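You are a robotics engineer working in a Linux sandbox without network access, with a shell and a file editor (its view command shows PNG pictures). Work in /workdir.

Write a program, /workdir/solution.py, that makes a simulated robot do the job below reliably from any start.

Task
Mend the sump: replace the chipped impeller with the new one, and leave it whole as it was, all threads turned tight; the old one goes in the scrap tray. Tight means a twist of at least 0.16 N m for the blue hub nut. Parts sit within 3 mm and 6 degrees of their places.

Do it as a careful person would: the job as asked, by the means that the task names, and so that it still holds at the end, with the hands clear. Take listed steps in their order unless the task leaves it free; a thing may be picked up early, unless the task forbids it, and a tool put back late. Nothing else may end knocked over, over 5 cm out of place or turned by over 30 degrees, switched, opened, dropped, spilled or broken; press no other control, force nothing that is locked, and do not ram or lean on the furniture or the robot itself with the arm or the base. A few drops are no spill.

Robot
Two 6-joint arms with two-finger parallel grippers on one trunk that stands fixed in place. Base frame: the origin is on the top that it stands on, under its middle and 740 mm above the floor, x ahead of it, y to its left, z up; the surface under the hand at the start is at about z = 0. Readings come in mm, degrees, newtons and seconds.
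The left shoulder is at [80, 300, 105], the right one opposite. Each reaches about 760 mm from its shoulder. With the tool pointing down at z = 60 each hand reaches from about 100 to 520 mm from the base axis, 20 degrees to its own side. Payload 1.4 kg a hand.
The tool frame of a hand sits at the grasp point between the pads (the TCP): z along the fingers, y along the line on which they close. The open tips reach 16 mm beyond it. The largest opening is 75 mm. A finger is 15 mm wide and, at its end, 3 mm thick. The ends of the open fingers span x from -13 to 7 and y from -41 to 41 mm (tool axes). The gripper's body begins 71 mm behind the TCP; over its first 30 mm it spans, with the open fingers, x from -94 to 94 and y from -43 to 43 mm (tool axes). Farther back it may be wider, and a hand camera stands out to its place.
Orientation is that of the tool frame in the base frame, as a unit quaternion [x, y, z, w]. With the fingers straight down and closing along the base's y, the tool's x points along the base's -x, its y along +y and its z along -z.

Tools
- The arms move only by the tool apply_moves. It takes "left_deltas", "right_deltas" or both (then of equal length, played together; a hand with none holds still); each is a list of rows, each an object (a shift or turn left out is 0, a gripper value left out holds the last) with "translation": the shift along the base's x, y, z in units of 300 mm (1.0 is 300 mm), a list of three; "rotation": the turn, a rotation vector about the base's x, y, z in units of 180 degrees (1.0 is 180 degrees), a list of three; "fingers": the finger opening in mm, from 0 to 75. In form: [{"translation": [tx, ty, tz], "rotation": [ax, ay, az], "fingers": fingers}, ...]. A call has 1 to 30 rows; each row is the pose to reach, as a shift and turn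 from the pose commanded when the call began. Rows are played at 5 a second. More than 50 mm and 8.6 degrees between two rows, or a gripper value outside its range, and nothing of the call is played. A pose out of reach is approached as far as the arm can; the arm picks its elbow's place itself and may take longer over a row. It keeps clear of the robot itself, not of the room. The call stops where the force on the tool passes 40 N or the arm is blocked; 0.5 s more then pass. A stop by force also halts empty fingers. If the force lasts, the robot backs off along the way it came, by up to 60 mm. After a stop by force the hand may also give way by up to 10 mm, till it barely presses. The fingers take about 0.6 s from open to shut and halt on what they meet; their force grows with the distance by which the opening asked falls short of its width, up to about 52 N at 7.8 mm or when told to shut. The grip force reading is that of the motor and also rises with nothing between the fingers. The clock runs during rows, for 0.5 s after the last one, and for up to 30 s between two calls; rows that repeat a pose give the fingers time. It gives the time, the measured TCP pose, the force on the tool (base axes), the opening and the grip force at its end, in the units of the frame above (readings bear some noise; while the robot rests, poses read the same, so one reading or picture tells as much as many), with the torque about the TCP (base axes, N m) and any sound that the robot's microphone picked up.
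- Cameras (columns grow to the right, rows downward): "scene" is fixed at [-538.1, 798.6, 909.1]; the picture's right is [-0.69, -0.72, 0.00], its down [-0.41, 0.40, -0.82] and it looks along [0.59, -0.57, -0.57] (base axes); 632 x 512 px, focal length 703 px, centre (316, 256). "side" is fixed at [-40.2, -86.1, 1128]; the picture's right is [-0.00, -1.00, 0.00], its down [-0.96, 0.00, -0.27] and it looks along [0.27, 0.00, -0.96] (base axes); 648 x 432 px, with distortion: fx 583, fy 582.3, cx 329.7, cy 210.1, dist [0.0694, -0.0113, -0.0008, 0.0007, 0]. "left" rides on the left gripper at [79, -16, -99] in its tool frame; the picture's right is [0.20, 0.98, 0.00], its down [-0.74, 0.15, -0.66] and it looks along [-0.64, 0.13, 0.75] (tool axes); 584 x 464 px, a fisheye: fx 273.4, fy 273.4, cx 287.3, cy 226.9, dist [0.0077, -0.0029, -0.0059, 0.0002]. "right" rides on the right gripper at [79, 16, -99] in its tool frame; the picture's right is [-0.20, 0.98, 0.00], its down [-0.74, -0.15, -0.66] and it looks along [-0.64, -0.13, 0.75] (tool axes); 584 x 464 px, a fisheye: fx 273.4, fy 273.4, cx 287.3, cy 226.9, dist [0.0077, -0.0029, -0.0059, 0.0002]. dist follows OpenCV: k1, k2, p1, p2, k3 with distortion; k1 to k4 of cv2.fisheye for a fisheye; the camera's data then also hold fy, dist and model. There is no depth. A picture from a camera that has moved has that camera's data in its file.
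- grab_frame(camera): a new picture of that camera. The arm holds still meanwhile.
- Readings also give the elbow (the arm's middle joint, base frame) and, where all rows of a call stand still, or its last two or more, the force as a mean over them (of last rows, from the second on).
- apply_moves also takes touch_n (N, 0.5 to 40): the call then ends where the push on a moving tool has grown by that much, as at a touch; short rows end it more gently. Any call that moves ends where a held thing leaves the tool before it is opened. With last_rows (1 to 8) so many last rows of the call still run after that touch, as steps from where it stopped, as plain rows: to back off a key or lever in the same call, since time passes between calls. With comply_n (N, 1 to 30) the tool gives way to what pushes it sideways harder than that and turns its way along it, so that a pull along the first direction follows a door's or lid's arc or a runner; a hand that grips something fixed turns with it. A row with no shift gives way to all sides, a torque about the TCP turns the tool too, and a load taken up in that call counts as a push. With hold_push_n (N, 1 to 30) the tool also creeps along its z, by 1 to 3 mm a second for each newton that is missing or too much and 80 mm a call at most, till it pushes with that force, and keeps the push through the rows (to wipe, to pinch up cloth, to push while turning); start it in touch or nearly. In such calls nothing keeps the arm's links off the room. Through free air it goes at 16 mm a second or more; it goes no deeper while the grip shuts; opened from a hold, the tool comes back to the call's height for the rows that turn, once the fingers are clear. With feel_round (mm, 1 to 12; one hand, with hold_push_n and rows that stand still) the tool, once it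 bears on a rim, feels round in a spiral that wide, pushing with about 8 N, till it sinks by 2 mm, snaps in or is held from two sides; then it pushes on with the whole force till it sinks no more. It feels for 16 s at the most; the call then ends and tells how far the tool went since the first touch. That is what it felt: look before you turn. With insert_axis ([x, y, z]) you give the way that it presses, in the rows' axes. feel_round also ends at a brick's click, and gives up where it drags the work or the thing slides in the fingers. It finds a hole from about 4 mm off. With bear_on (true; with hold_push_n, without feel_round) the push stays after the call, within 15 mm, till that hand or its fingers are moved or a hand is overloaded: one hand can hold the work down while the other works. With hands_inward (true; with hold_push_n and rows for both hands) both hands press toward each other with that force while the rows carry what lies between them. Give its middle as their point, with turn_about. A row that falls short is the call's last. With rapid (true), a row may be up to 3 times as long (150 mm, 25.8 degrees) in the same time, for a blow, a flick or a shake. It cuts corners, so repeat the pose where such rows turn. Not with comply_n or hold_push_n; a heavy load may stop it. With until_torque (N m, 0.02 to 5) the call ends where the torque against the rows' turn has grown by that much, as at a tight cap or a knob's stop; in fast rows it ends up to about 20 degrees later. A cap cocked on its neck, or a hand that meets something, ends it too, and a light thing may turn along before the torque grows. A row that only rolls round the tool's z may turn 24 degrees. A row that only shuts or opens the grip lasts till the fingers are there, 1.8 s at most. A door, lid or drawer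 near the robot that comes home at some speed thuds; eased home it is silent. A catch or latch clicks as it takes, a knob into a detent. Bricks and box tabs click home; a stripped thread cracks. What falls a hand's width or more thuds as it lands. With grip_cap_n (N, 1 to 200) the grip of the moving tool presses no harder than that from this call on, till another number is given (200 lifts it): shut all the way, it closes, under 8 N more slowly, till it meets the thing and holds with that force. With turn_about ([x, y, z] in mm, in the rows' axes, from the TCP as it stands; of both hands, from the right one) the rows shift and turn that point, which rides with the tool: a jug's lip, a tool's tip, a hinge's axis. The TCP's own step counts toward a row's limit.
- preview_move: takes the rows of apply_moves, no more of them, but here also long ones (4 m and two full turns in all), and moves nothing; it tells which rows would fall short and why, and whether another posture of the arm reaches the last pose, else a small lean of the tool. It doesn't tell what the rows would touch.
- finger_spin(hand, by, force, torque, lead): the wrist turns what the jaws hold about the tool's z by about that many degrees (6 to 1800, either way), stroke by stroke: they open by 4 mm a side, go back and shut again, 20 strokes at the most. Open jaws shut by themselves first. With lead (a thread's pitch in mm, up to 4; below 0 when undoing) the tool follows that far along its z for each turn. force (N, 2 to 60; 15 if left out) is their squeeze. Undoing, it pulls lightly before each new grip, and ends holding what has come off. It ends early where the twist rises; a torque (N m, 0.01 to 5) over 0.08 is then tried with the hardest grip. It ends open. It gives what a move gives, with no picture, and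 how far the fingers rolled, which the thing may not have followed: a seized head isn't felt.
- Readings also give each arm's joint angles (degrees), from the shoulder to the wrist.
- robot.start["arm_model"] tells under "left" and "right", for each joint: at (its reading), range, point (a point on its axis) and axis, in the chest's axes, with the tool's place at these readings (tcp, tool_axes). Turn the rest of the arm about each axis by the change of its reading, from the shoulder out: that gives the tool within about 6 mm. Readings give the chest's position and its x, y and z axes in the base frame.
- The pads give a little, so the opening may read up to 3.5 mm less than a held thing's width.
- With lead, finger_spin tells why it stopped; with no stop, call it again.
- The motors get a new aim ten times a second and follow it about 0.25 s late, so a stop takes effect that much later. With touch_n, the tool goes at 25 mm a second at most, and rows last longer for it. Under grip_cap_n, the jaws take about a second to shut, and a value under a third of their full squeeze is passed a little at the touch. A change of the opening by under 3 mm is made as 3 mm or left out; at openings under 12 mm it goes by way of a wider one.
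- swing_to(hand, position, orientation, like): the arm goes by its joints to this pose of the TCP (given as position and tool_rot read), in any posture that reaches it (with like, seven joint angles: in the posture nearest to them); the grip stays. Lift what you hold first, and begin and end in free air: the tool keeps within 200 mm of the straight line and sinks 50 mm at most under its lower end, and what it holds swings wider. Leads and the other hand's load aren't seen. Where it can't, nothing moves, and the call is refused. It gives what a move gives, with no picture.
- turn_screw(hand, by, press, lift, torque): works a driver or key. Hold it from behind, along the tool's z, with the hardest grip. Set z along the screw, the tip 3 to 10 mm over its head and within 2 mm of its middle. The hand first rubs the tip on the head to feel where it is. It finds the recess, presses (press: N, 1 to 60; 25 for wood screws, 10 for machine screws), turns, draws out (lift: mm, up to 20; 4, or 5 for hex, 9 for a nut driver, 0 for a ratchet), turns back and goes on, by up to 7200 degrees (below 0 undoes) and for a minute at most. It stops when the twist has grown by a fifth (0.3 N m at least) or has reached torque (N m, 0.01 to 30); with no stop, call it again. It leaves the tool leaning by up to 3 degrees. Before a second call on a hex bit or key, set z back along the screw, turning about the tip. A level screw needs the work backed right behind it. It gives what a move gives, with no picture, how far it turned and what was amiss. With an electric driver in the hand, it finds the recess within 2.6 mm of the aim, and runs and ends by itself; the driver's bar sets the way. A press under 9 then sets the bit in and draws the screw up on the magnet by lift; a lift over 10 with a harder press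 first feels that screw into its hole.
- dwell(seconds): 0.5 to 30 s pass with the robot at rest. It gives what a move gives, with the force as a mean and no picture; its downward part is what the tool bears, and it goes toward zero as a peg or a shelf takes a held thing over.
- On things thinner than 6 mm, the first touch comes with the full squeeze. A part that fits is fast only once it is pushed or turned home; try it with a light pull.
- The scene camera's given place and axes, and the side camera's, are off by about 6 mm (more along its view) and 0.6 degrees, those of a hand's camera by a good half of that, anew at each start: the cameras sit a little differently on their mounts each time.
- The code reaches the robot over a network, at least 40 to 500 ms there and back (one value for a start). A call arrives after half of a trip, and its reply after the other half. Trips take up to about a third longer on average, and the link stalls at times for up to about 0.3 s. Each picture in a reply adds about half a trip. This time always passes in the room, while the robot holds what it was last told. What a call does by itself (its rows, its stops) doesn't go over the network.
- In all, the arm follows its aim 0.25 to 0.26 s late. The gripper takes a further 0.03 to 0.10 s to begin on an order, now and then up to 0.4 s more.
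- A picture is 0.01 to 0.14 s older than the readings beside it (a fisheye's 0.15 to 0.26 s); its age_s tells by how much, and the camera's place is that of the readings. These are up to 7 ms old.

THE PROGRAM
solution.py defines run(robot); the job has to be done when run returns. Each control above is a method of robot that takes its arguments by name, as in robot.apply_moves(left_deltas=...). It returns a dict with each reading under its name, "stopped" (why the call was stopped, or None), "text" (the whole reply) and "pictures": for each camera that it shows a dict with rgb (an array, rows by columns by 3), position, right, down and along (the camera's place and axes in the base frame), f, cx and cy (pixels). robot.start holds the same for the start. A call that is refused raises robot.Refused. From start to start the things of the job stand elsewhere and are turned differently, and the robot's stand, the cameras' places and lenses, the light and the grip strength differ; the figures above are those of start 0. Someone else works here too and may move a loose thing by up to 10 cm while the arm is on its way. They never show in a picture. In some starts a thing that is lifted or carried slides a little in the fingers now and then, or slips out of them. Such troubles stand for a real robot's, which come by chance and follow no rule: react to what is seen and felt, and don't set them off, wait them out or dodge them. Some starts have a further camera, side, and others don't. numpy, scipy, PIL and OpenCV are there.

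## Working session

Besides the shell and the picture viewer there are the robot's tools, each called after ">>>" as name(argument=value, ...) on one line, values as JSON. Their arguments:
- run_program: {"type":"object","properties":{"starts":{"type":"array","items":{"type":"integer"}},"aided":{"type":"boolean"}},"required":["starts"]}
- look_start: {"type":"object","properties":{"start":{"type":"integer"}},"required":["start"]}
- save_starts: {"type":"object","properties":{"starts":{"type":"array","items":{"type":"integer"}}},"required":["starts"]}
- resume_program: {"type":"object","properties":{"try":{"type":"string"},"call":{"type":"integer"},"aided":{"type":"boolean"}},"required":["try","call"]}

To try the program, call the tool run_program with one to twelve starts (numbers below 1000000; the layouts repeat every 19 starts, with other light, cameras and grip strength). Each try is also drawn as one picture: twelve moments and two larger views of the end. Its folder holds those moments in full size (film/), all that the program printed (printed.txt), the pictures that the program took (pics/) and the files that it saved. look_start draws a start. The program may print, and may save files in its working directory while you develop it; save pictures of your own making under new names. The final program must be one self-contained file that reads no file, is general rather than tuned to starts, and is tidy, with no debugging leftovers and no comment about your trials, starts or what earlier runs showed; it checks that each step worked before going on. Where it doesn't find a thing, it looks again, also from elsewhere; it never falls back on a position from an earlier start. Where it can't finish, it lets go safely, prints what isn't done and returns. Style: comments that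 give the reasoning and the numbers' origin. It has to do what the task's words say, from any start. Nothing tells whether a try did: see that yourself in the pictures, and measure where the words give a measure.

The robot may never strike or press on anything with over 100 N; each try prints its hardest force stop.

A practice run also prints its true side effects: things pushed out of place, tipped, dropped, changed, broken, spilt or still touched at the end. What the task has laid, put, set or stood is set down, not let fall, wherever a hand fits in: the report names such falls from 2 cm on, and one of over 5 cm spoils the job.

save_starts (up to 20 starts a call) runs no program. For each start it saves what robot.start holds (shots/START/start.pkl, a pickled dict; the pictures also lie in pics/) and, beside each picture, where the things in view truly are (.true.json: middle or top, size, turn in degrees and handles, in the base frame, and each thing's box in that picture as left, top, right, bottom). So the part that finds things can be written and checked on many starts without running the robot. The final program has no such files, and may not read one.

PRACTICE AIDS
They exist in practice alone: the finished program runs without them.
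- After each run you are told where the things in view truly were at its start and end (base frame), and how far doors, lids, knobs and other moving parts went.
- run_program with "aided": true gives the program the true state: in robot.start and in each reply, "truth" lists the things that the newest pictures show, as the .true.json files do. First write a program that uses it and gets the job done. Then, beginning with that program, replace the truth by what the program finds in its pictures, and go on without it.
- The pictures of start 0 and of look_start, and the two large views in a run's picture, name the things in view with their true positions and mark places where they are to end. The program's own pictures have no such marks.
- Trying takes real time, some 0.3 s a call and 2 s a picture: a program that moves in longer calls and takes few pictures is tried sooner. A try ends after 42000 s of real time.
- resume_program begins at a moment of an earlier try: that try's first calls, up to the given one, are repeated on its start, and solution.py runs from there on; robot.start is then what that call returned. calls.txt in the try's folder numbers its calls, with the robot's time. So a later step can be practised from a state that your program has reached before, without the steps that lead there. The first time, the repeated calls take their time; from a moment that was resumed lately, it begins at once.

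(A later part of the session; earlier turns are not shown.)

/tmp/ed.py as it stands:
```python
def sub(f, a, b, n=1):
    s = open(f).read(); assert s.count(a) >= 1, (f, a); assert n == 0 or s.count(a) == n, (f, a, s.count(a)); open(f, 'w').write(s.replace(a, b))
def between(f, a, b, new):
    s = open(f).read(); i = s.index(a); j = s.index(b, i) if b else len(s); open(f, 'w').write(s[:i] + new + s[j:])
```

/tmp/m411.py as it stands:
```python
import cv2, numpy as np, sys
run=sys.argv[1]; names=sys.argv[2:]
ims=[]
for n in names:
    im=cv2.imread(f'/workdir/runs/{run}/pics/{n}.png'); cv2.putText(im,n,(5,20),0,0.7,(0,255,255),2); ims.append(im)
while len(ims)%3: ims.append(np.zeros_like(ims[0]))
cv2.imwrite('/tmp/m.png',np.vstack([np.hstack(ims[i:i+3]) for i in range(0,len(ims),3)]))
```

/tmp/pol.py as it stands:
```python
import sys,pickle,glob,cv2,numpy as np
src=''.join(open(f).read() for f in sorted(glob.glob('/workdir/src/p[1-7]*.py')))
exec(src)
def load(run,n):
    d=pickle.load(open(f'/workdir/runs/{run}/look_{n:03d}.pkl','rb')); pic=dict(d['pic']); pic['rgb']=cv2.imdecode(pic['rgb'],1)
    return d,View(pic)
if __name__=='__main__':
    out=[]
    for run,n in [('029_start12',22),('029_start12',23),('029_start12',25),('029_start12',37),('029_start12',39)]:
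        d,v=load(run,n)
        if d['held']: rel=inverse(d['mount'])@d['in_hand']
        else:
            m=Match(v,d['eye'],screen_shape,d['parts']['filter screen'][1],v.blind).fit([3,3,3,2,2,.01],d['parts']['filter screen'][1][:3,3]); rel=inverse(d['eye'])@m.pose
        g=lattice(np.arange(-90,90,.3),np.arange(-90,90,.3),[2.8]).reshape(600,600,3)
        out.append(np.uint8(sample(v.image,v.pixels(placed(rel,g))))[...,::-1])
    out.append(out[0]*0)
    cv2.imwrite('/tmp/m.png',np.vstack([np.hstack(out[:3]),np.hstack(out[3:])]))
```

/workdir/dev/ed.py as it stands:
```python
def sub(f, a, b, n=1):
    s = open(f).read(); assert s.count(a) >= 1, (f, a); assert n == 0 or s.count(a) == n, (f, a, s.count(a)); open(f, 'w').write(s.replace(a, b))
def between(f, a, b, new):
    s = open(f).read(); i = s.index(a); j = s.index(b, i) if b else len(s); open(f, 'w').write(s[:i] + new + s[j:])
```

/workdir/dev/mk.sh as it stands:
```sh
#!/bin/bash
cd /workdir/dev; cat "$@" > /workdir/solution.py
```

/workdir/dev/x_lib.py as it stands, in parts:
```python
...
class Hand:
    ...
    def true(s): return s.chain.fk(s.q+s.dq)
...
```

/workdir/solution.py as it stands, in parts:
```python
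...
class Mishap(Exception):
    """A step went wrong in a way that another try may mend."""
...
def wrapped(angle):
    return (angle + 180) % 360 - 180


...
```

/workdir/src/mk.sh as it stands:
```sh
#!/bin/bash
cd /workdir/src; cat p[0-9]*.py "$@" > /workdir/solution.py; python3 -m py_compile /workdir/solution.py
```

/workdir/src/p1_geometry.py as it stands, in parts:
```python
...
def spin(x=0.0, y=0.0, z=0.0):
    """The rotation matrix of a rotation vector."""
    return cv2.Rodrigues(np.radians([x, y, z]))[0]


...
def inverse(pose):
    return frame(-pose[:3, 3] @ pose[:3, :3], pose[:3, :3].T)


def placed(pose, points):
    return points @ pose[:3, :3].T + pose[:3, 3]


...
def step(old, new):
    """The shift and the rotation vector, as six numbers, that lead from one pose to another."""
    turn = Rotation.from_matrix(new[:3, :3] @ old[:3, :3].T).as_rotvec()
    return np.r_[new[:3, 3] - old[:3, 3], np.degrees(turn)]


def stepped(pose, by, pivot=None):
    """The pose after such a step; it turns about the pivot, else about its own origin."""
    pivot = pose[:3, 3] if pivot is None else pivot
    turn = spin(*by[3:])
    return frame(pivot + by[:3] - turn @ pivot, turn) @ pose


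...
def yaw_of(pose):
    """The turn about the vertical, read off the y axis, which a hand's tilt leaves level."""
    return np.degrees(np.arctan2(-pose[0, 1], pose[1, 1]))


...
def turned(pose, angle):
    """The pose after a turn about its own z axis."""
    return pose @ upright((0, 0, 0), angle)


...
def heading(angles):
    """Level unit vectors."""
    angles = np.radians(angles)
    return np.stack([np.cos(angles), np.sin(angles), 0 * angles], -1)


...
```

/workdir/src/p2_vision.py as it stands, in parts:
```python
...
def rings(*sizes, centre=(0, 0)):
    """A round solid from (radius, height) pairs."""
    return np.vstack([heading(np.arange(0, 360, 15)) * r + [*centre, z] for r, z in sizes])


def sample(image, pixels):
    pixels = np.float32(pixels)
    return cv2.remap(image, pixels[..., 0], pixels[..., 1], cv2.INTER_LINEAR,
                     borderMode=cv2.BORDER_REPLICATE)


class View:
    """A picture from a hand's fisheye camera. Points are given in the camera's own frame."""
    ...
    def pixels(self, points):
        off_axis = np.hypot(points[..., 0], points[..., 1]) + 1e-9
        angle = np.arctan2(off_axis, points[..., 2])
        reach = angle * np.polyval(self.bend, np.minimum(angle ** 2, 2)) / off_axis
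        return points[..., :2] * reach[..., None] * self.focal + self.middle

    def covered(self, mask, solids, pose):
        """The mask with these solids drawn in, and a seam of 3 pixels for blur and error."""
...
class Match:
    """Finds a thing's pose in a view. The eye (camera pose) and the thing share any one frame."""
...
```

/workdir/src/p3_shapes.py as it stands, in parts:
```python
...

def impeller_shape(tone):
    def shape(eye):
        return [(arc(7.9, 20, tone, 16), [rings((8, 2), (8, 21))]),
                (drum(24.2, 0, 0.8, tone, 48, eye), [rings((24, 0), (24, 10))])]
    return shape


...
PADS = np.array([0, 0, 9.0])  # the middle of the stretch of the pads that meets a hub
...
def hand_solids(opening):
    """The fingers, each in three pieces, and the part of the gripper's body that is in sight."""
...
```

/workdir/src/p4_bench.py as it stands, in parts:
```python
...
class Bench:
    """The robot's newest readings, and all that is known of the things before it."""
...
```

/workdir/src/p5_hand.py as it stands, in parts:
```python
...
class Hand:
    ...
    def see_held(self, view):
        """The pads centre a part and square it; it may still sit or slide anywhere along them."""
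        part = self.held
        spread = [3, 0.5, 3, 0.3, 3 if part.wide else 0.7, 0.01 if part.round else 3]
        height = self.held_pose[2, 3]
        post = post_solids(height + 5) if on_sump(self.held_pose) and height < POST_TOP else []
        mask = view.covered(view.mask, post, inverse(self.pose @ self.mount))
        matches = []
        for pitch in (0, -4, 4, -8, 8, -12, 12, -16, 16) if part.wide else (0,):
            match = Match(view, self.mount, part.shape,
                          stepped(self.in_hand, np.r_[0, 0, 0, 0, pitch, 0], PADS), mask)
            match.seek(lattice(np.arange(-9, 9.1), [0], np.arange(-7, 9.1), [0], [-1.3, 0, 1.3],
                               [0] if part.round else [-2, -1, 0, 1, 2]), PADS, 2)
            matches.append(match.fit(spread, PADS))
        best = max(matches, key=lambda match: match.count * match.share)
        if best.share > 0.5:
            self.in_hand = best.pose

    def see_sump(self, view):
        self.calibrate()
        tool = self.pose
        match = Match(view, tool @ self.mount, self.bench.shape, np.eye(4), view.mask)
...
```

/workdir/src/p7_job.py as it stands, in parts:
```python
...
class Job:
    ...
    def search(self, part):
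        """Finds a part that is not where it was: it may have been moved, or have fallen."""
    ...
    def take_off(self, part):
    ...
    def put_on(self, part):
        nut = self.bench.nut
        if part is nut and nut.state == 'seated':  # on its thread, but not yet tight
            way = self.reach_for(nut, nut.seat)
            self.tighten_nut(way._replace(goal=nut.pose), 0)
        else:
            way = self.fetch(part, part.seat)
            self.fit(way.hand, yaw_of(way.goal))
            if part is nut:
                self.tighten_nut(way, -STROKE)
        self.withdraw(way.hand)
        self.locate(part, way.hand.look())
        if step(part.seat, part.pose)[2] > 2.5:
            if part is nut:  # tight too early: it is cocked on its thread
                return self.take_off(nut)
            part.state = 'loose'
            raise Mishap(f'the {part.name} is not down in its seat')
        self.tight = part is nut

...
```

View /tmp/m.png

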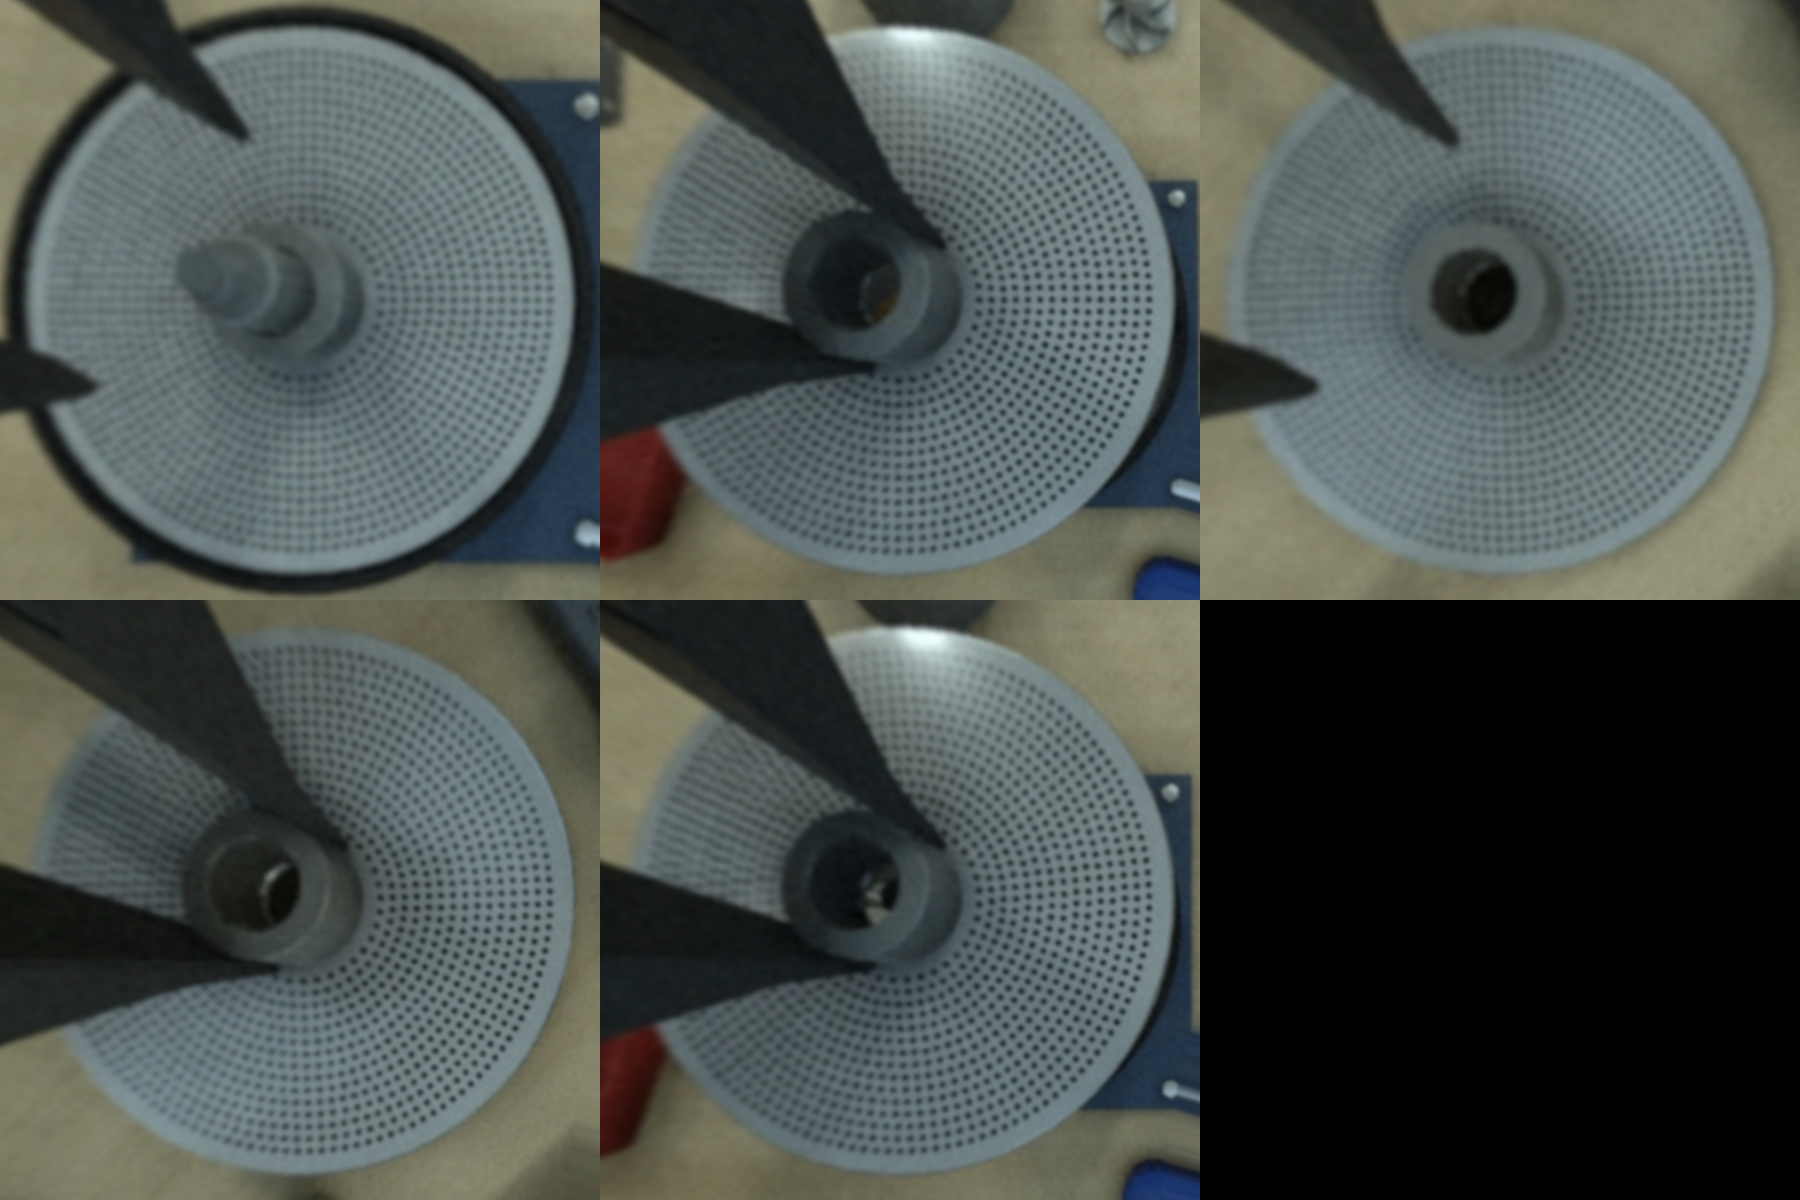

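```bash
cd /workdir; cat > /tmp/pol2.py <<'E'
exec(open('/tmp/pol.py').read().split("if __name__")[0])
run,n='029_start12',23
d,v=load(run,n); rel=inverse(d['mount'])@d['in_hand']
mask=v.covered(v.blind,hand_solids(d['w']),inverse(d['mount'])); mask=v.covered(mask,[rings((19,3),(19,22))],rel)
ang=np.arange(0,360,.25); R=np.arange(19,81,.5)
pts=R[:,None,None]*heading(ang)[None]+(0,0,2.8)
px=v.pixels(placed(rel,pts)); g=sample(v.image,px).mean(-1); ok=sample(mask,px)==0
from scipy.ndimage import gaussian_filter1d as gf
for r,row,o in zip(R,g,ok):
    s=np.log(row+4); s=(s-gf(s*o,16*50/r,mode='wrap')/(gf(o*1.,16*50/r,mode='wrap')+1e-3))*o
    F=np.fft.rfft(s)/max(o.sum(),1); k=15+np.abs(F[15:]).argmax()
    print(r,k,round(abs(F[k])*100,1),round(np.degrees(np.angle(-F[k]))), end=' | ')
E
python3 /tmp/pol2.py; python3 - <<'E'
import json
j=json.load(open('/workdir/shots/0/pics/000_scene.true.json'))
print(type(j), list(j)[:10] if isinstance(j,dict) else '')
for k,v in j.items():
    for t in (v if isinstance(v,list) else [v]):
        if any(w in str(t) for w in ('impeller','screen','spray','hub nut','goal')): print(k,str(t)[:330])
E
```

```text
19.0 15 0.0 -180 | 19.5 15 0.0 -180 | 20.0 15 0.0 -180 | 20.5 56 1.4 24 | 21.0 20 0.9 -148 | 21.5 20 0.8 -160 | 22.0 35 0.8 83 | 22.5 35 3.2 74 | 23.0 35 7.6 71 | 23.5 35 12.6 70 | 24.0 35 13.4 68 | 24.5 35 9.2 69 | 25.0 35 4.3 70 | 25.5 36 1.4 14 | 26.0 47 2.2 74 | 26.5 47 5.4 73 | 27.0 47 9.5 73 | 27.5 47 11.4 73 | 28.0 47 8.8 72 | 28.5 47 4.7 72 | 29.0 47 1.9 68 | 29.5 59 1.2 67 | 30.0 59 3.4 73 | 30.5 59 7.3 73 | 31.0 59 10.3 73 | 31.5 59 9.1 72 | 32.0 59 5.4 72 | 32.5 59 2.5 72 | 33.0 59 1.6 70 | 33.5 59 3.1 70 | 34.0 59 6.6 71 | 34.5 59 10.3 72 | 35.0 59 10.0 72 | 35.5 60 6.4 7 | 36.0 60 3.1 9 | 36.5 60 1.1 9 | 37.0 71 1.7 79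 | 37.5 71 4.3 77 | 38.0 71 7.6 77 | 38.5 72 8.7 7 | 39.0 72 6.4 8 | 39.5 72 3.5 10 | 40.0 72 2.0 8 | 40.5 72 2.1 3 | 41.0 72 4.0 3 | 41.5 72 7.2 3 | 42.0 72 9.2 5 | 42.5 72 7.6 8 | 43.0 72 4.4 12 | 43.5 72 1.9 16 | 44.0 84 1.0 5 | 44.5 84 2.8 5 | 45.0 84 5.6 5 | 45.5 84 7.8 6 | 46.0 84 7.1 8 | 46.5 84 4.5 12 | 47.0 84 2.3 16 | 47.5 84 1.6 14 | 48.0 84 2.7 7 | 48.5 84 5.4 5 | 49.0 84 8.4 6 | 49.5 84 8.5 9 | 50.0 84 5.8 13 | 50.5 84 3.0 19 | 51.0 84 1.2 25 | 51.5 96 1.6 6 | 52.0 96 3.9 5 | 52.5 96 6.8 5 | 53.0 96 7.8 8 | 53.5 96 5.8 12 | 54.0 96 3.2 17 | 54.5 96 1.8 20 | 55.0 96 1.9 12 | 55.5 96 3.7 6 | 56.0 96 6.7 5 | 56.5 96 8.6 6 | 57.0 96 7.2 11 | 57.5 96 4.3 16 | 58.0 96 2.0 23 | 58.5 108 0.9 -2 | 59.0 108 2.5 2 | 59.5 108 5.2 4 | 60.0 108 7.5 6 | 60.5 108 6.9 11 | 61.0 108 4.4 16 | 61.5 108 2.3 22 | 62.0 108 1.6 21 | 62.5 108 2.5 10 | 63.0 108 4.9 5 | 63.5 108 7.7 6 | 64.0 108 7.9 10 | 64.5 108 5.5 15 | 65.0 108 2.9 22 | 65.5 108 1.3 30 | 66.0 120 1.5 5 | 66.5 120 3.6 4 | 67.0 120 6.4 5 | 67.5 120 7.5 8 | 68.0 120 5.7 15 | 68.5 120 3.3 24 | 69.0 120 1.9 31 | 69.5 120 1.7 20 | 70.0 120 3.2 7 | 70.5 120 5.9 4 | 71.0 120 7.9 6 | 71.5 119 6.7 75 | 72.0 120 4.0 21 | 72.5 120 2.0 32 | 73.0 132 0.9 6 | 73.5 132 2.3 4 | 74.0 132 4.8 3 | 74.5 132 7.1 5 | 75.0 131 7.1 76 | 75.5 131 4.7 76 | 76.0 131 2.3 74 | 76.5 133 1.1 103 | 77.0 133 0.6 111 | 77.5 133 0.2 121 | 78.0 52 0.1 156 | 78.5 52 0.1 140 | 79.0 45 0.2 -45 | 79.5 52 0.2 102 | 80.0 52 0.2 103 | 80.5 52 0.2 106 | <class 'dict'> ['time_s', 'things']
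things {'name': 'new impeller', 'centre': [83.0, 150.0, 11.0], 'size': [48.0, 46.0, 22.0], 'yaw': 133.0, 'tilt': 0, 'foot_top_z': [0.0, 22.0], 'box': [328, 376, 355, 398]}
things {'name': 'filter screen', 'centre': [283.0, 60.0, 83.0], 'size': [164.0, 164.0, 22.0], 'yaw': -90.0, 'tilt': 0, 'foot_top_z': [72.0, 94.0], 'box': [259, 262, 343, 311]}
things {'name': 'spare spray arm', 'centre': [283.0, 60.0, 104.0], 'size': [300.0, 42.0, 20.0], 'yaw': -90.0, 'tilt': 0, 'foot_top_z': [94.0, 114.0], 'box': [260, 240, 357, 303]}
things {'name': 'blue hub nut', 'centre': [283.0, 60.0, 125.0], 'size': [34.0, 34.0, 20.0], 'yaw': -90.0, 'tilt': 0, 'foot_top_z': [115.0, 135.0], 'box': [291, 256, 310, 273]}
```

```bash
cd /workdir; ls runs/036_start412/pics/*.png | xargs -n1 basename | tr '\n' ' '; cat runs/036_start412/printed.txt; N=$(ls runs/036_start412/pics/*.png | xargs -n1 basename | sed 's/.png//' | tail -12 | tr '\n' ' '); python3 /tmp/m411.py 036_start412 $N
```

```text
000_left.png 000_right.png 000_scene.png 000_side.png 006_left.png 010_left.png 013_left.png 017_left.png 021_left.png 024_right.png 028_right.png 032_right.png 035_right.png 039_right.png 051_left.png 061_left.png 204_left.png 208_left.png 222_left.png 226_left.png 235_left.png 246_left.png 250_left.png 259_left.png 264_right.png 273_left.png 283_left.png 287_left.png 297_left.png 307_right.png 330_right.png 334_right.png 337_right.png 345_right.png 522_right.png 539_right.png 542_right.png 550_right.png 585_right.png 595_left.png 612_left.png 623_left.png 635_left.png 638_left.png 643_left.png 669_left.png 677_left.png 690_left.png 693_left.png 701_left.png 718_left.png 727_left.png 739_left.png 742_left.png 748_left.png 870_left.png Trying again: the fingers missed the filter screen.
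The sump is mended.
```

View /tmp/m.png

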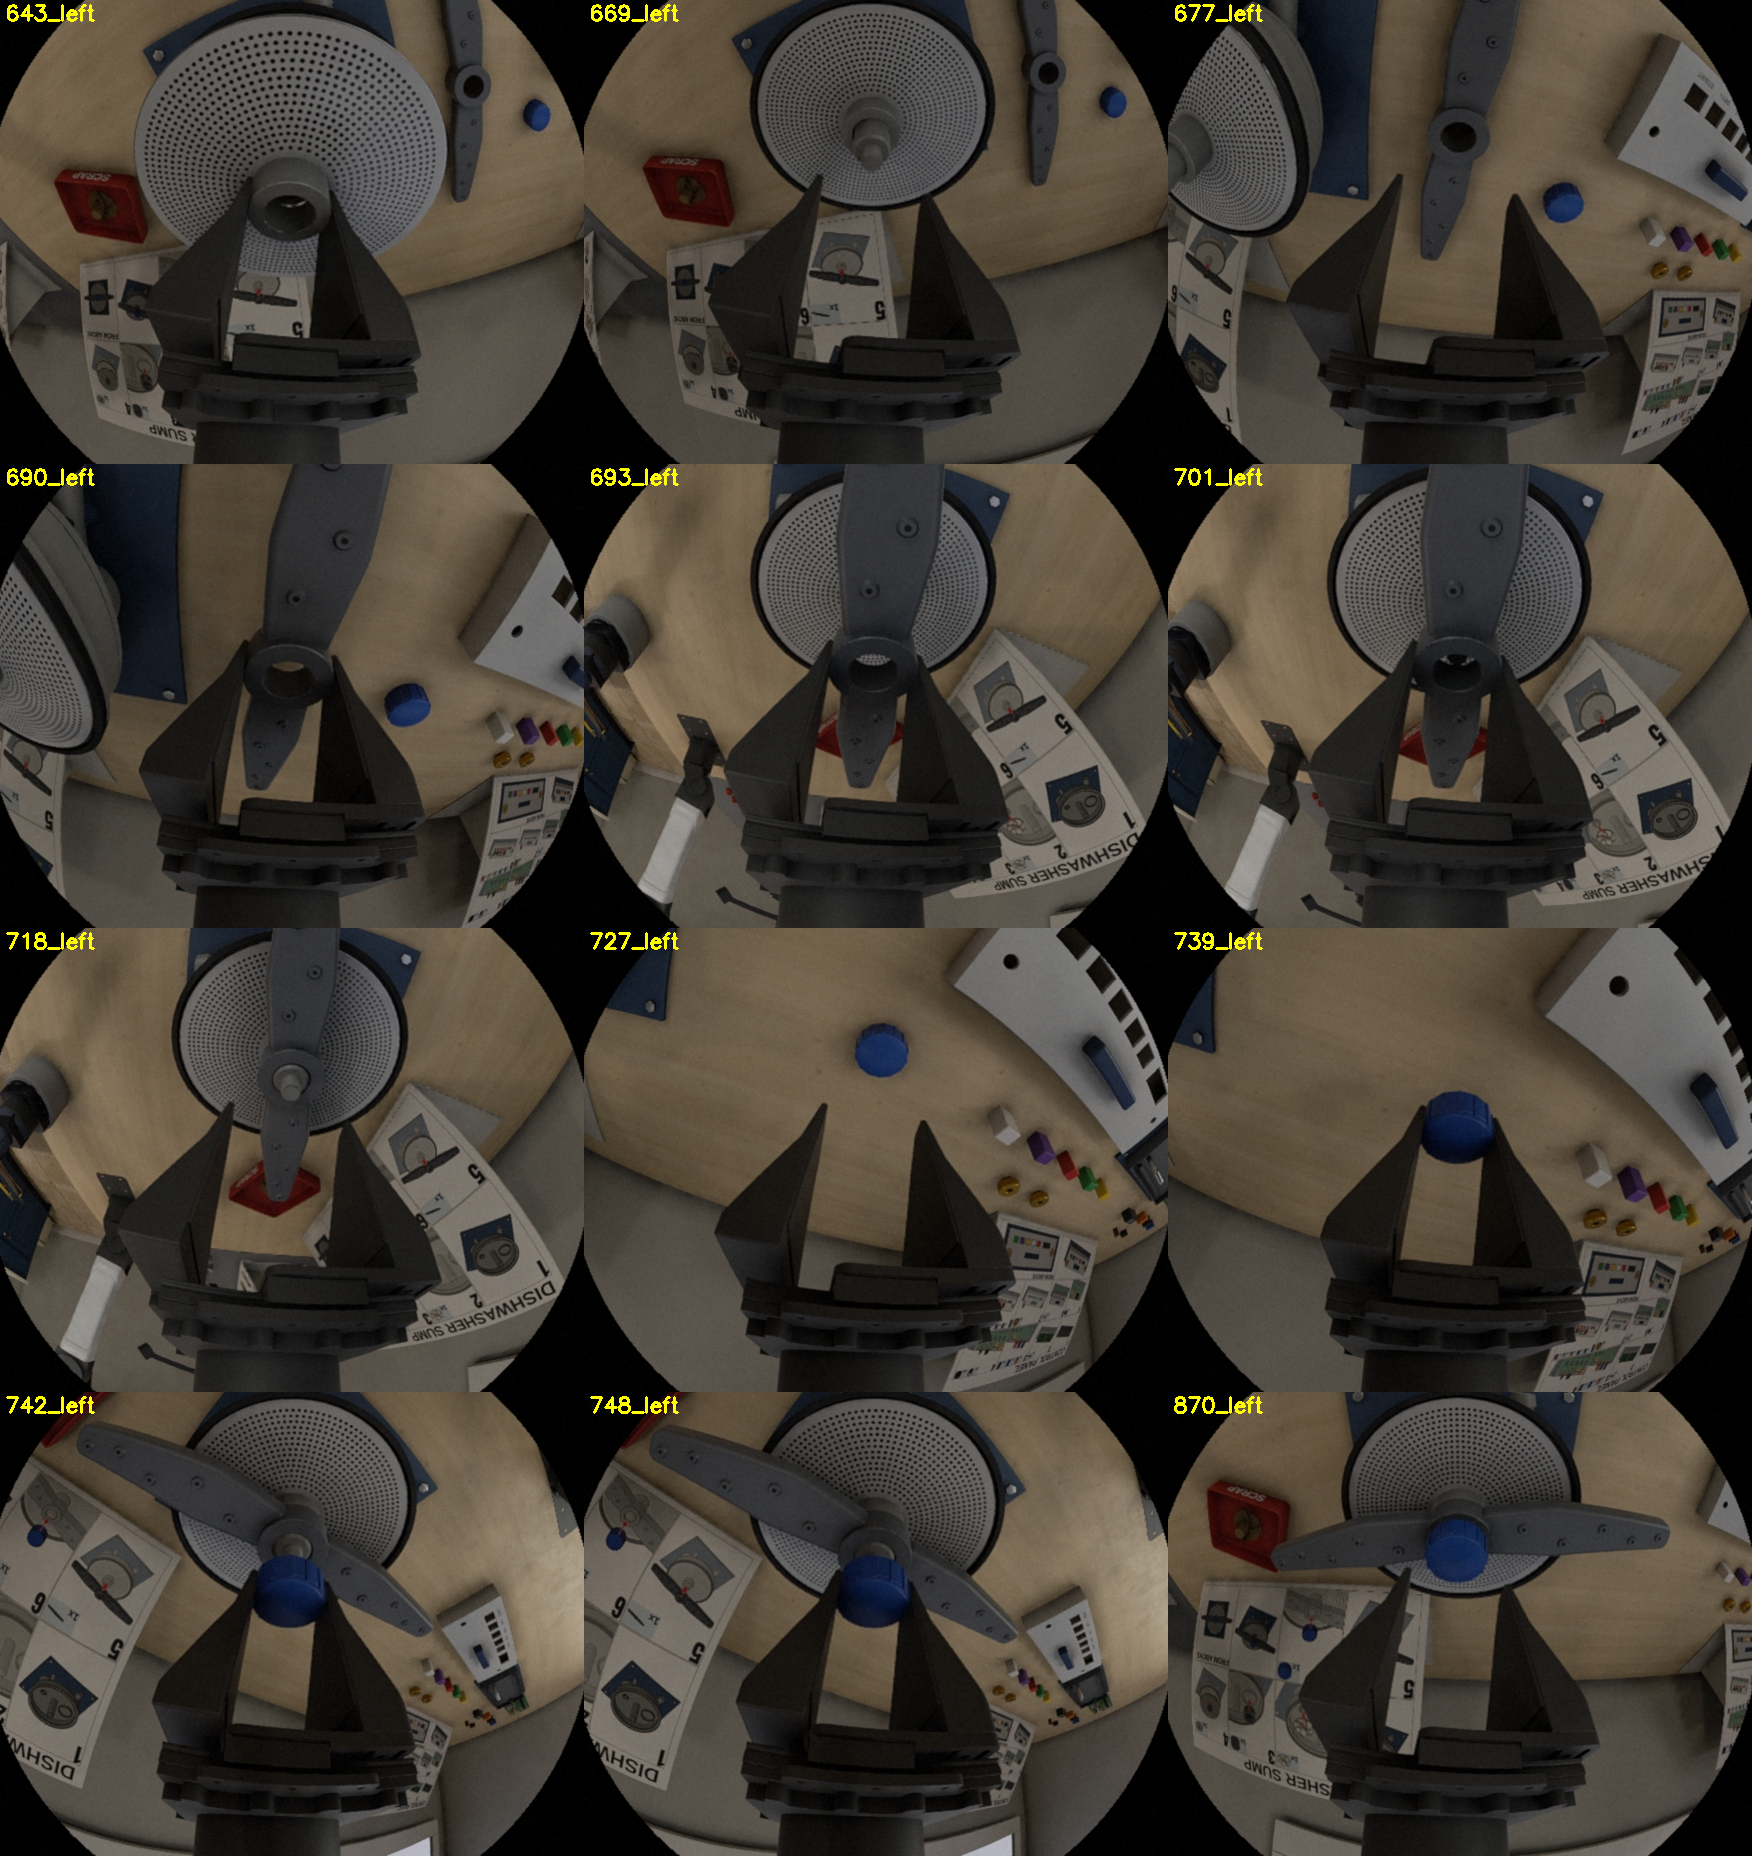

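```bash
cd /workdir
cd src; python3 - <<'E'
exec(open('/workdir/dev/ed.py').read())
sub('p3_shapes.py','''def impeller_shape(tone):''','''def screen_spin(view, pose, mask):
    """By how much the screen has spun from a pose in the camera's frame, up to 15 degrees.

    Its rings have 60, 60, 72, 72 ... 132 holes, which line up every 30 degrees like a vernier.
    """
    holes = np.vstack([heading(np.linspace(0, 360, 60 + ring // 2 * 12, endpoint=False))
                       * (31.1 + 3.64 * ring) + (0, 0, 2.8) for ring in range(13)])
    turns = np.arange(-15, 15, 0.25)
    pixels = view.pixels(np.array([placed(turned(pose, turn), holes) for turn in turns]))
    in_sight = (sample(mask, pixels) == 0).all(0)
    return turns[sample(view.image, pixels)[:, in_sight].sum((1, 2)).argmin()]


def impeller_shape(tone):''')
sub('p5_hand.py','''        """The pads centre a part and square it; it may still sit or slide anywhere along them."""''',
'''        """The pads centre a round hub and square it; it may still slide along them, or spin."""''')
sub('p5_hand.py','''        for pitch in (0, -4, 4, -8, 8, -12, 12, -16, 16) if part.wide else (0,):
            match = Match(view, self.mount, part.shape,
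                          stepped(self.in_hand, np.r_[0, 0, 0, 0, pitch, 0], PADS), mask)
''','''        pitches = (0, -4, 4, -8, 8, -12, 12, -16, 16) if part.wide else (0,)
        for turn, pitch in itertools.product((0,) if part.round else (0, -5, 5, -10, 10), pitches):
            guess = stepped(turned(self.in_hand, turn), np.r_[0, 0, 0, 0, pitch, 0], PADS)
            match = Match(view, self.mount, part.shape, guess, mask)
''')
sub('p5_hand.py','''        if best.share > 0.5:
            self.in_hand = best.pose
''','''        if best.share > 0.5:
            self.in_hand = best.pose
            if part is self.bench.screen:
                spun = screen_spin(view, inverse(self.mount) @ best.pose, mask)
                self.in_hand = turned(best.pose, spun)
''')
E
grep -n "def turned" -A4 p1_geometry.py
cat > /tmp/held.py <<'E'
exec(open('/tmp/pol.py').read().split("if __name__")[0])
import time,types,os
from multiprocessing import Pool
cv2.setNumThreads(1)
bench=Bench(types.SimpleNamespace(start={}))
class H(Hand):
    def __init__(s): pass
    pose=property(lambda s:s._pose)
def one(a):
    f,extra=a
    d=pickle.load(open(f,'rb'))
    if d['held']!=NAME: return
    pic=dict(d['pic']); pic['rgb']=cv2.imdecode(pic['rgb'],1); v=View(pic)
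    h=H(); h.bench=bench; h.mount=d['mount']; h._pose=d['eye']@inverse(d['mount'])
    h.held=[p for p in bench.parts if p.name==NAME][0]; h.in_hand=turned(d['before']['in_hand'],extra)
    v.mask=v.covered(v.blind,hand_solids(d['w']),inverse(h.mount))
    t=time.process_time(); h.see_held(v); t=time.process_time()-t
    tr=[x for x in d['truth'] or [] if x['name'].endswith(NAME) and 'yaw' in x]
    m=30 if 'screen' in NAME else 180
    w=lambda a:(a+m/2)%m-m/2
    ch=step(d['in_hand'],h.in_hand)
    return f[14:],extra,t,(w(yaw_of(h.held_pose)-tr[0]['yaw']) if tr else np.nan),(w(yaw_of(h.pose@d['in_hand'])-tr[0]['yaw']) if tr else np.nan),np.linalg.norm(ch[:3]),w(ch[5])
NAME=sys.argv[1]; extras=eval(sys.argv[2])
fs=sorted(f for r in sys.argv[3:] for f in glob.glob(f'/workdir/runs/{r}/look_*.pkl'))
rng=np.random.default_rng(0)
with Pool(os.cpu_count()) as p: R=[r for r in p.map(one,[(f,rng.choice(extras)) for f in fs],4) if r]
A=np.array([r[1:] for r in R]); np.set_printoptions(precision=2,suppress=True)
print(len(R),'cpu',A[:,1].mean().round(2),'new err pct',np.nanpercentile(abs(A[:,2]),[50,90,100]),'old',np.nanpercentile(abs(A[:,3]),[50,90,100]),'shift',np.percentile(A[:,4],[50,90,100]))
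for r in R:
    if abs(r[3])>2.5 or r[5]>0.8 or (np.isnan(r[3]) and abs(r[6])>2): print(r[0],np.array(r[1:]))
E
nproc; time python3 /tmp/held.py 'filter screen' '[0,-9,-5,4,8]' '029_*' '030_*'
```

```text
90:def turned(pose, angle):
91-    """The pose after a turn about its own z axis."""
92-    return pose @ upright((0, 0, 0), angle)
93-
94-
2
120 cpu 0.18 new err pct [0.24 0.53 1.05] old [0.14 0.63 6.95] shift [0.05 0.2  0.98]
029_start9/look_090.pkl [-9.    0.19  0.69  0.49  0.98 -0.24]
030_start32/look_038.pkl [-5.    0.19 -0.14 -0.42  0.97 -0.25]
030_start32/look_039.pkl [-5.    0.21  0.75  0.24  0.96 -0.49]
real	0m12.612s
user	0m23.321s
sys	0m1.016s
```

```bash
cd /workdir; time python3 /tmp/held.py 'spray arm' '[0,0,-9,-5,4,8]' '029_*' '030_*'; time python3 /tmp/held.py 'filter screen' '[0]' '032_*' '033_*'
```

```text
120 cpu 3.01 new err pct [0.21 0.55 0.97] old [0.21 0.59 0.97] shift [0.01 0.09 7.49]
029_start1/look_019.pkl [-5.    2.8  -0.31  0.83  7.49  1.15]
122 cpu 0.15 new err pct [nan nan nan] old [nan nan nan] shift [0. 0. 0.]
032_start107/look_024.pkl [0.   0.14  nan  nan 0.   3.75]
032_start107/look_037.pkl [0.   0.14  nan  nan 0.   4.  ]
032_start107/look_038.pkl [0.   0.14  nan  nan 0.   4.  ]
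032_start107/look_039.pkl [0.   0.14  nan  nan 0.   4.  ]
032_start108/look_038.pkl [ 0.    0.15   nan   nan  0.   -7.97]
032_start108/look_039.pkl [ 0.    0.14   nan   nan  0.   -7.98]
033_start214/look_024.pkl [ 0.    0.15   nan   nan  0.   -4.75]
033_start214/look_039.pkl [ 0.    0.15   nan   nan  0.   -5.  ]
033_start214/look_040.pkl [ 0.    0.15   nan   nan  0.   -4.75]
033_start214/look_041.pkl [ 0.    0.16   nan   nan  0.   -4.75]
real	3m5.900s
user	5m27.787s
sys	0m35.461s
numpy/lib/_nanfunctions_impl.py:1406: RuntimeWarning: All-NaN slice encountered
  return _nanquantile_unchecked(

real	0m10.968s
user	0m19.863s
sys	0m0.957s
```

```bash
cd /workdir; grep -n -A3 -B2 "LOOK 19" runs/029_start1/log.txt | sed -E 's/ F \[[^]]*\] T \[[^]]*\]//' | cut -c1-220; cat > /tmp/h1.py <<'E'
import sys; sys.argv=['x','spray arm','[0]']
s=open('/tmp/held.py').read().split("NAME=sys.argv")[0]; exec(s); NAME='spray arm'
f='/workdir/runs/029_start1/look_019.pkl'
for e in (0,-5,5,9): print(one((f,e)))
d=pickle.load(open(f,'rb')); print(d['before']['in_hand'][:3,3], d['in_hand'][:3,3]); 
print([ (x['centre'],x['yaw'],x['tilt']) for x in d['truth'] if 'spray' in x['name']], d['origin'], (d['eye']@inverse(d['mount'])@d['in_hand'])[:3,3])
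E
python3 /tmp/h1.py
```

```text
188-  LOOK 18 r True spray_arm_shape:0.84/68 d[-0.1  0.1  0.2 -0.3 -1.1 -0.3] shape:1.00/152 d[-0.2 -0.2  0.3  0.   0.1 -0.1] S [235.7 -38.9   2. ] inhand [-0.2  0.  18.6]
189-430 r travel<set_down<park [146.6  60.   69.3] yaw 91 tilt 3.0 w 40.9 part [146.7  61.1  50.7] sl 0.1 ([380.0, 22.0, 60.0], -94.0, 0)
190:  LOOK 19 r True spray_arm_shape:0.57/47 d[-1.1 -1.3 -0.1  0.2 -0.8  1.2] shape:0.97/99 d[-0.5 -3.  -0.3 -0.   0.2 -0.2] S [232.2 -39.9   1. ] inhand [-2.3 -1.3 27.5]
191-433 r slide<set_down<park [145.6  56.5  39.9] yaw 94 tilt 2.0 w 40.9 part [146.5  59.8  12.5] sl 0.5 ([378.0, 16.0, 29.0], -91.0, 1)
192-434 r settle<set_down<park [147.3  55.9  40. ] yaw 94 tilt 1.9 w 40.9 part [148.3  59.2  12.5] sl 0.4 ([380.0, 16.0, 29.0], -91.0, 1)
193-435 r slide<lower<set_down [150.1  55.2  21.7] yaw 94 tilt 2.3 w 40.9 part [151.2  58.7  -5.8] sl 0.2 ([383.0, 15.0, 11.0], -91.0, 1)
('029_start1/look_019.pkl', 0, 2.933234797, np.float64(-0.31210494989231563), np.float64(0.8292893874098866), np.float64(7.485819396650205), np.float64(1.1497759562246017))
('029_start1/look_019.pkl', -5, 2.7040665290000003, np.float64(-0.31210494989231563), np.float64(0.8292893874098866), np.float64(7.485819396650205), np.float64(1.1497759562246017))
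('029_start1/look_019.pkl', 5, 2.6818837129999995, np.float64(-0.31210494989231563), np.float64(0.8292893874098866), np.float64(7.485819396650264), np.float64(1.1497759562246301))
('029_start1/look_019.pkl', 9, 2.8739741199999997, np.float64(-0.31866793094229706), np.float64(0.8292893874098866), np.float64(7.546158165570845), np.float64(1.1633017335112186))
[-0.23000352  0.02640619 18.63694838] [-2.29761016 -1.28849658 27.52345762]
[([380.0, 22.0, 60.0], -94.0, 0)] [232.19932449 -39.92941134   1.0256039 ] [149.13288685  65.46402547  42.4696762 ]
```

```bash
cd /workdir; grep -h "INSPECT spray" runs/03[23]_*/log.txt runs/030_*/log.txt | python3 -c "
import sys,re,numpy as np
v=[]
for l in sys.stdin:
    m=re.search(r'arm \[([^]]*)\]',l)
    if m: v.append([float(x) for x in m.group(1).split()])
    else: print(l.strip()[:120])
v=np.array(v); y=(v[:,5]+90)%180-90; print(len(v), np.sort(abs(y))[-10:], np.median(abs(y)))
"
```

```text
INSPECT spray arm None spray_arm_shape:0.36/32 d[-0.7  0.3 -0.1 -0.9  1.7  0.3]
INSPECT spray arm None spray_arm_shape:0.43/33 d[-0.8 -0.8  0.7  1.   2.7  0.1]
76 [0.5 0.6 0.6 0.7 0.8 1.5 1.5 1.7 4.  9.6] 0.20000000000000284
```

```bash
cd /workdir; grep -n "INSPECT spray" runs/03[023]_*/log.txt | python3 -c "
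import sys,re
for l in sys.stdin:
    m=re.search(r'arm \[([^]]*)\]',l)
    if m and abs((float(m.group(1).split()[5])+90)%180-90)>1.2: print(l.strip()[:170])
"; cat dev/insp.py | head -40
```

```text
runs/030_start22/log.txt:423:  INSPECT spray arm [-0.3 -1.3 -0.7  1.7 -2.   1.5] spray_arm_shape:0.51/44 d[ 0.9 -0.3  2.3  1.8 -1.9 -1.4]
runs/032_start105/log.txt:411:  INSPECT spray arm [-0.8  0.   0.8  1.3  0.2  1.5] spray_arm_shape:0.85/77 d[ 0.7 -0.1  4.4  1.3  0.3 -1.4]
runs/032_start112/log.txt:426:  INSPECT spray arm [ 0.8  0.2  0.4 -1.  -1.5 -4. ] spray_arm_shape:0.82/72 d[ 0.3 -0.6 -1.2 -1.  -1.5 -0.2]
runs/033_start204/log.txt:405:  INSPECT spray arm [ 0.5 -0.1 -1.   0.4  1.7  1.7] spray_arm_shape:0.80/64 d[ 0.  -0.6 -2.   0.4  1.7  0. ]
runs/033_start214/log.txt:483:  INSPECT spray arm [-0.4  0.6 -0.6 -0.2  0.5  9.6] spray_arm_shape:0.78/61 d[-0.1 -0.3 -1.3  0.4  0.2  0. ]
exec(open('/workdir/src/off.py').read())
import re
from multiprocessing import Pool
jobs=[]
for f in sorted(glob.glob('/workdir/runs/03[23]_*/log.txt')):
    for l in open(f):
        if l.startswith('  LOOK'): k=int(l.split()[1])
        if l.startswith('  INSPECT') and sys.argv[1] in l: jobs.append((f[:-8],k,re.sub(r' +',' ',l.strip())))
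_f=Match.fit; ms=[]
def fit(self,*a,**k): ms.append(self); return _f(self,*a,**k)
Match.fit=fit
def one(j):
    run,k,l=j; ms.clear()
    v=load_view(f'{run}/look_{k:03d}.pkl')
    class R: start=None
    b=Bench(R)
    for p in b.parts: p.state,p.pose=v.e['parts'][p.name]
    p=[p for p in b.parts if sys.argv[1] in p.name][0]
    r=b.inspect(p,v); best=max(ms,key=lambda m:m.count)
    return f"{run[-12:]} {k} z0 {p.pose[2,3]-p.seat[2,3]:.1f} old {l.split('INSPECT '+p.name)[1].split(' d[')[0]} | new {None if r is None else step(p.seat,r).round(1)} {best.share:.2f}/{best.count}", best.share, (9 if r is None else step(p.seat,r)[2])
R=Pool(8).map(one,jobs)
for t,s,z in sorted(R,key=lambda r:r[1])[:8]: print(re.sub(' +',' ',t))
print(len(R),np.sort([r[2] for r in R]).round(1))
```

```bash
cd /workdir/src; python3 - <<'E'
exec(open('/workdir/dev/ed.py').read())
sub('p7_job.py','''        if step(part.seat, part.pose)[2] > 2.5:
            if part is nut:  # tight too early: it is cocked on its thread
                return self.take_off(nut)
            part.state = 'loose'
            raise Mishap(f'the {part.name} is not down in its seat')
''','''        off = step(part.seat, part.pose)
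        # The task allows 3 mm and 6 degrees. The spray arm is the same after half a turn.
        if off[2] > 2.5 or not part.round and abs(wrapped(2 * off[5])) / 2 > 5:
            if part is nut:  # tight too early: it is cocked on its thread
                return self.take_off(nut)
            part.state = 'loose'
            raise Mishap(f'the {part.name} does not sit as it did')
''')
E
./mk.sh; cd ..; python3 -m py_compile solution.py; awk 'length>100' solution.py | wc -l; md5sum solution.py; tail -22 solution.py; tar czf dev/bak/src_037.tgz src
```

```text
0
192abf7bff780c5addf937be84e7a4cf  solution.py
        while hand.held_pose[2, 3] > 0 and hand.lower(raised(hand.pose, -8)) < 0:
            pass
        hand.relax()
        hand.let_go('loose')
        self.withdraw(hand)


def run(robot):
    job = Job(robot)
    for _ in range(MISHAPS):
        try:
            while not job.done:
                job.advance()
            print('The sump is mended.')
            return
        except (Mishap, robot.Refused) as mishap:
            print(f'Trying again: {mishap}.')
        except Exception as reason:  # whatever it is, nothing may stay in the hands
            print(f'Giving up: {reason}.')
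            break
    job.stand_down()
    print('Not in its place, or not fast:', ', '.join(part.name for part in job.left_to_do()))
```

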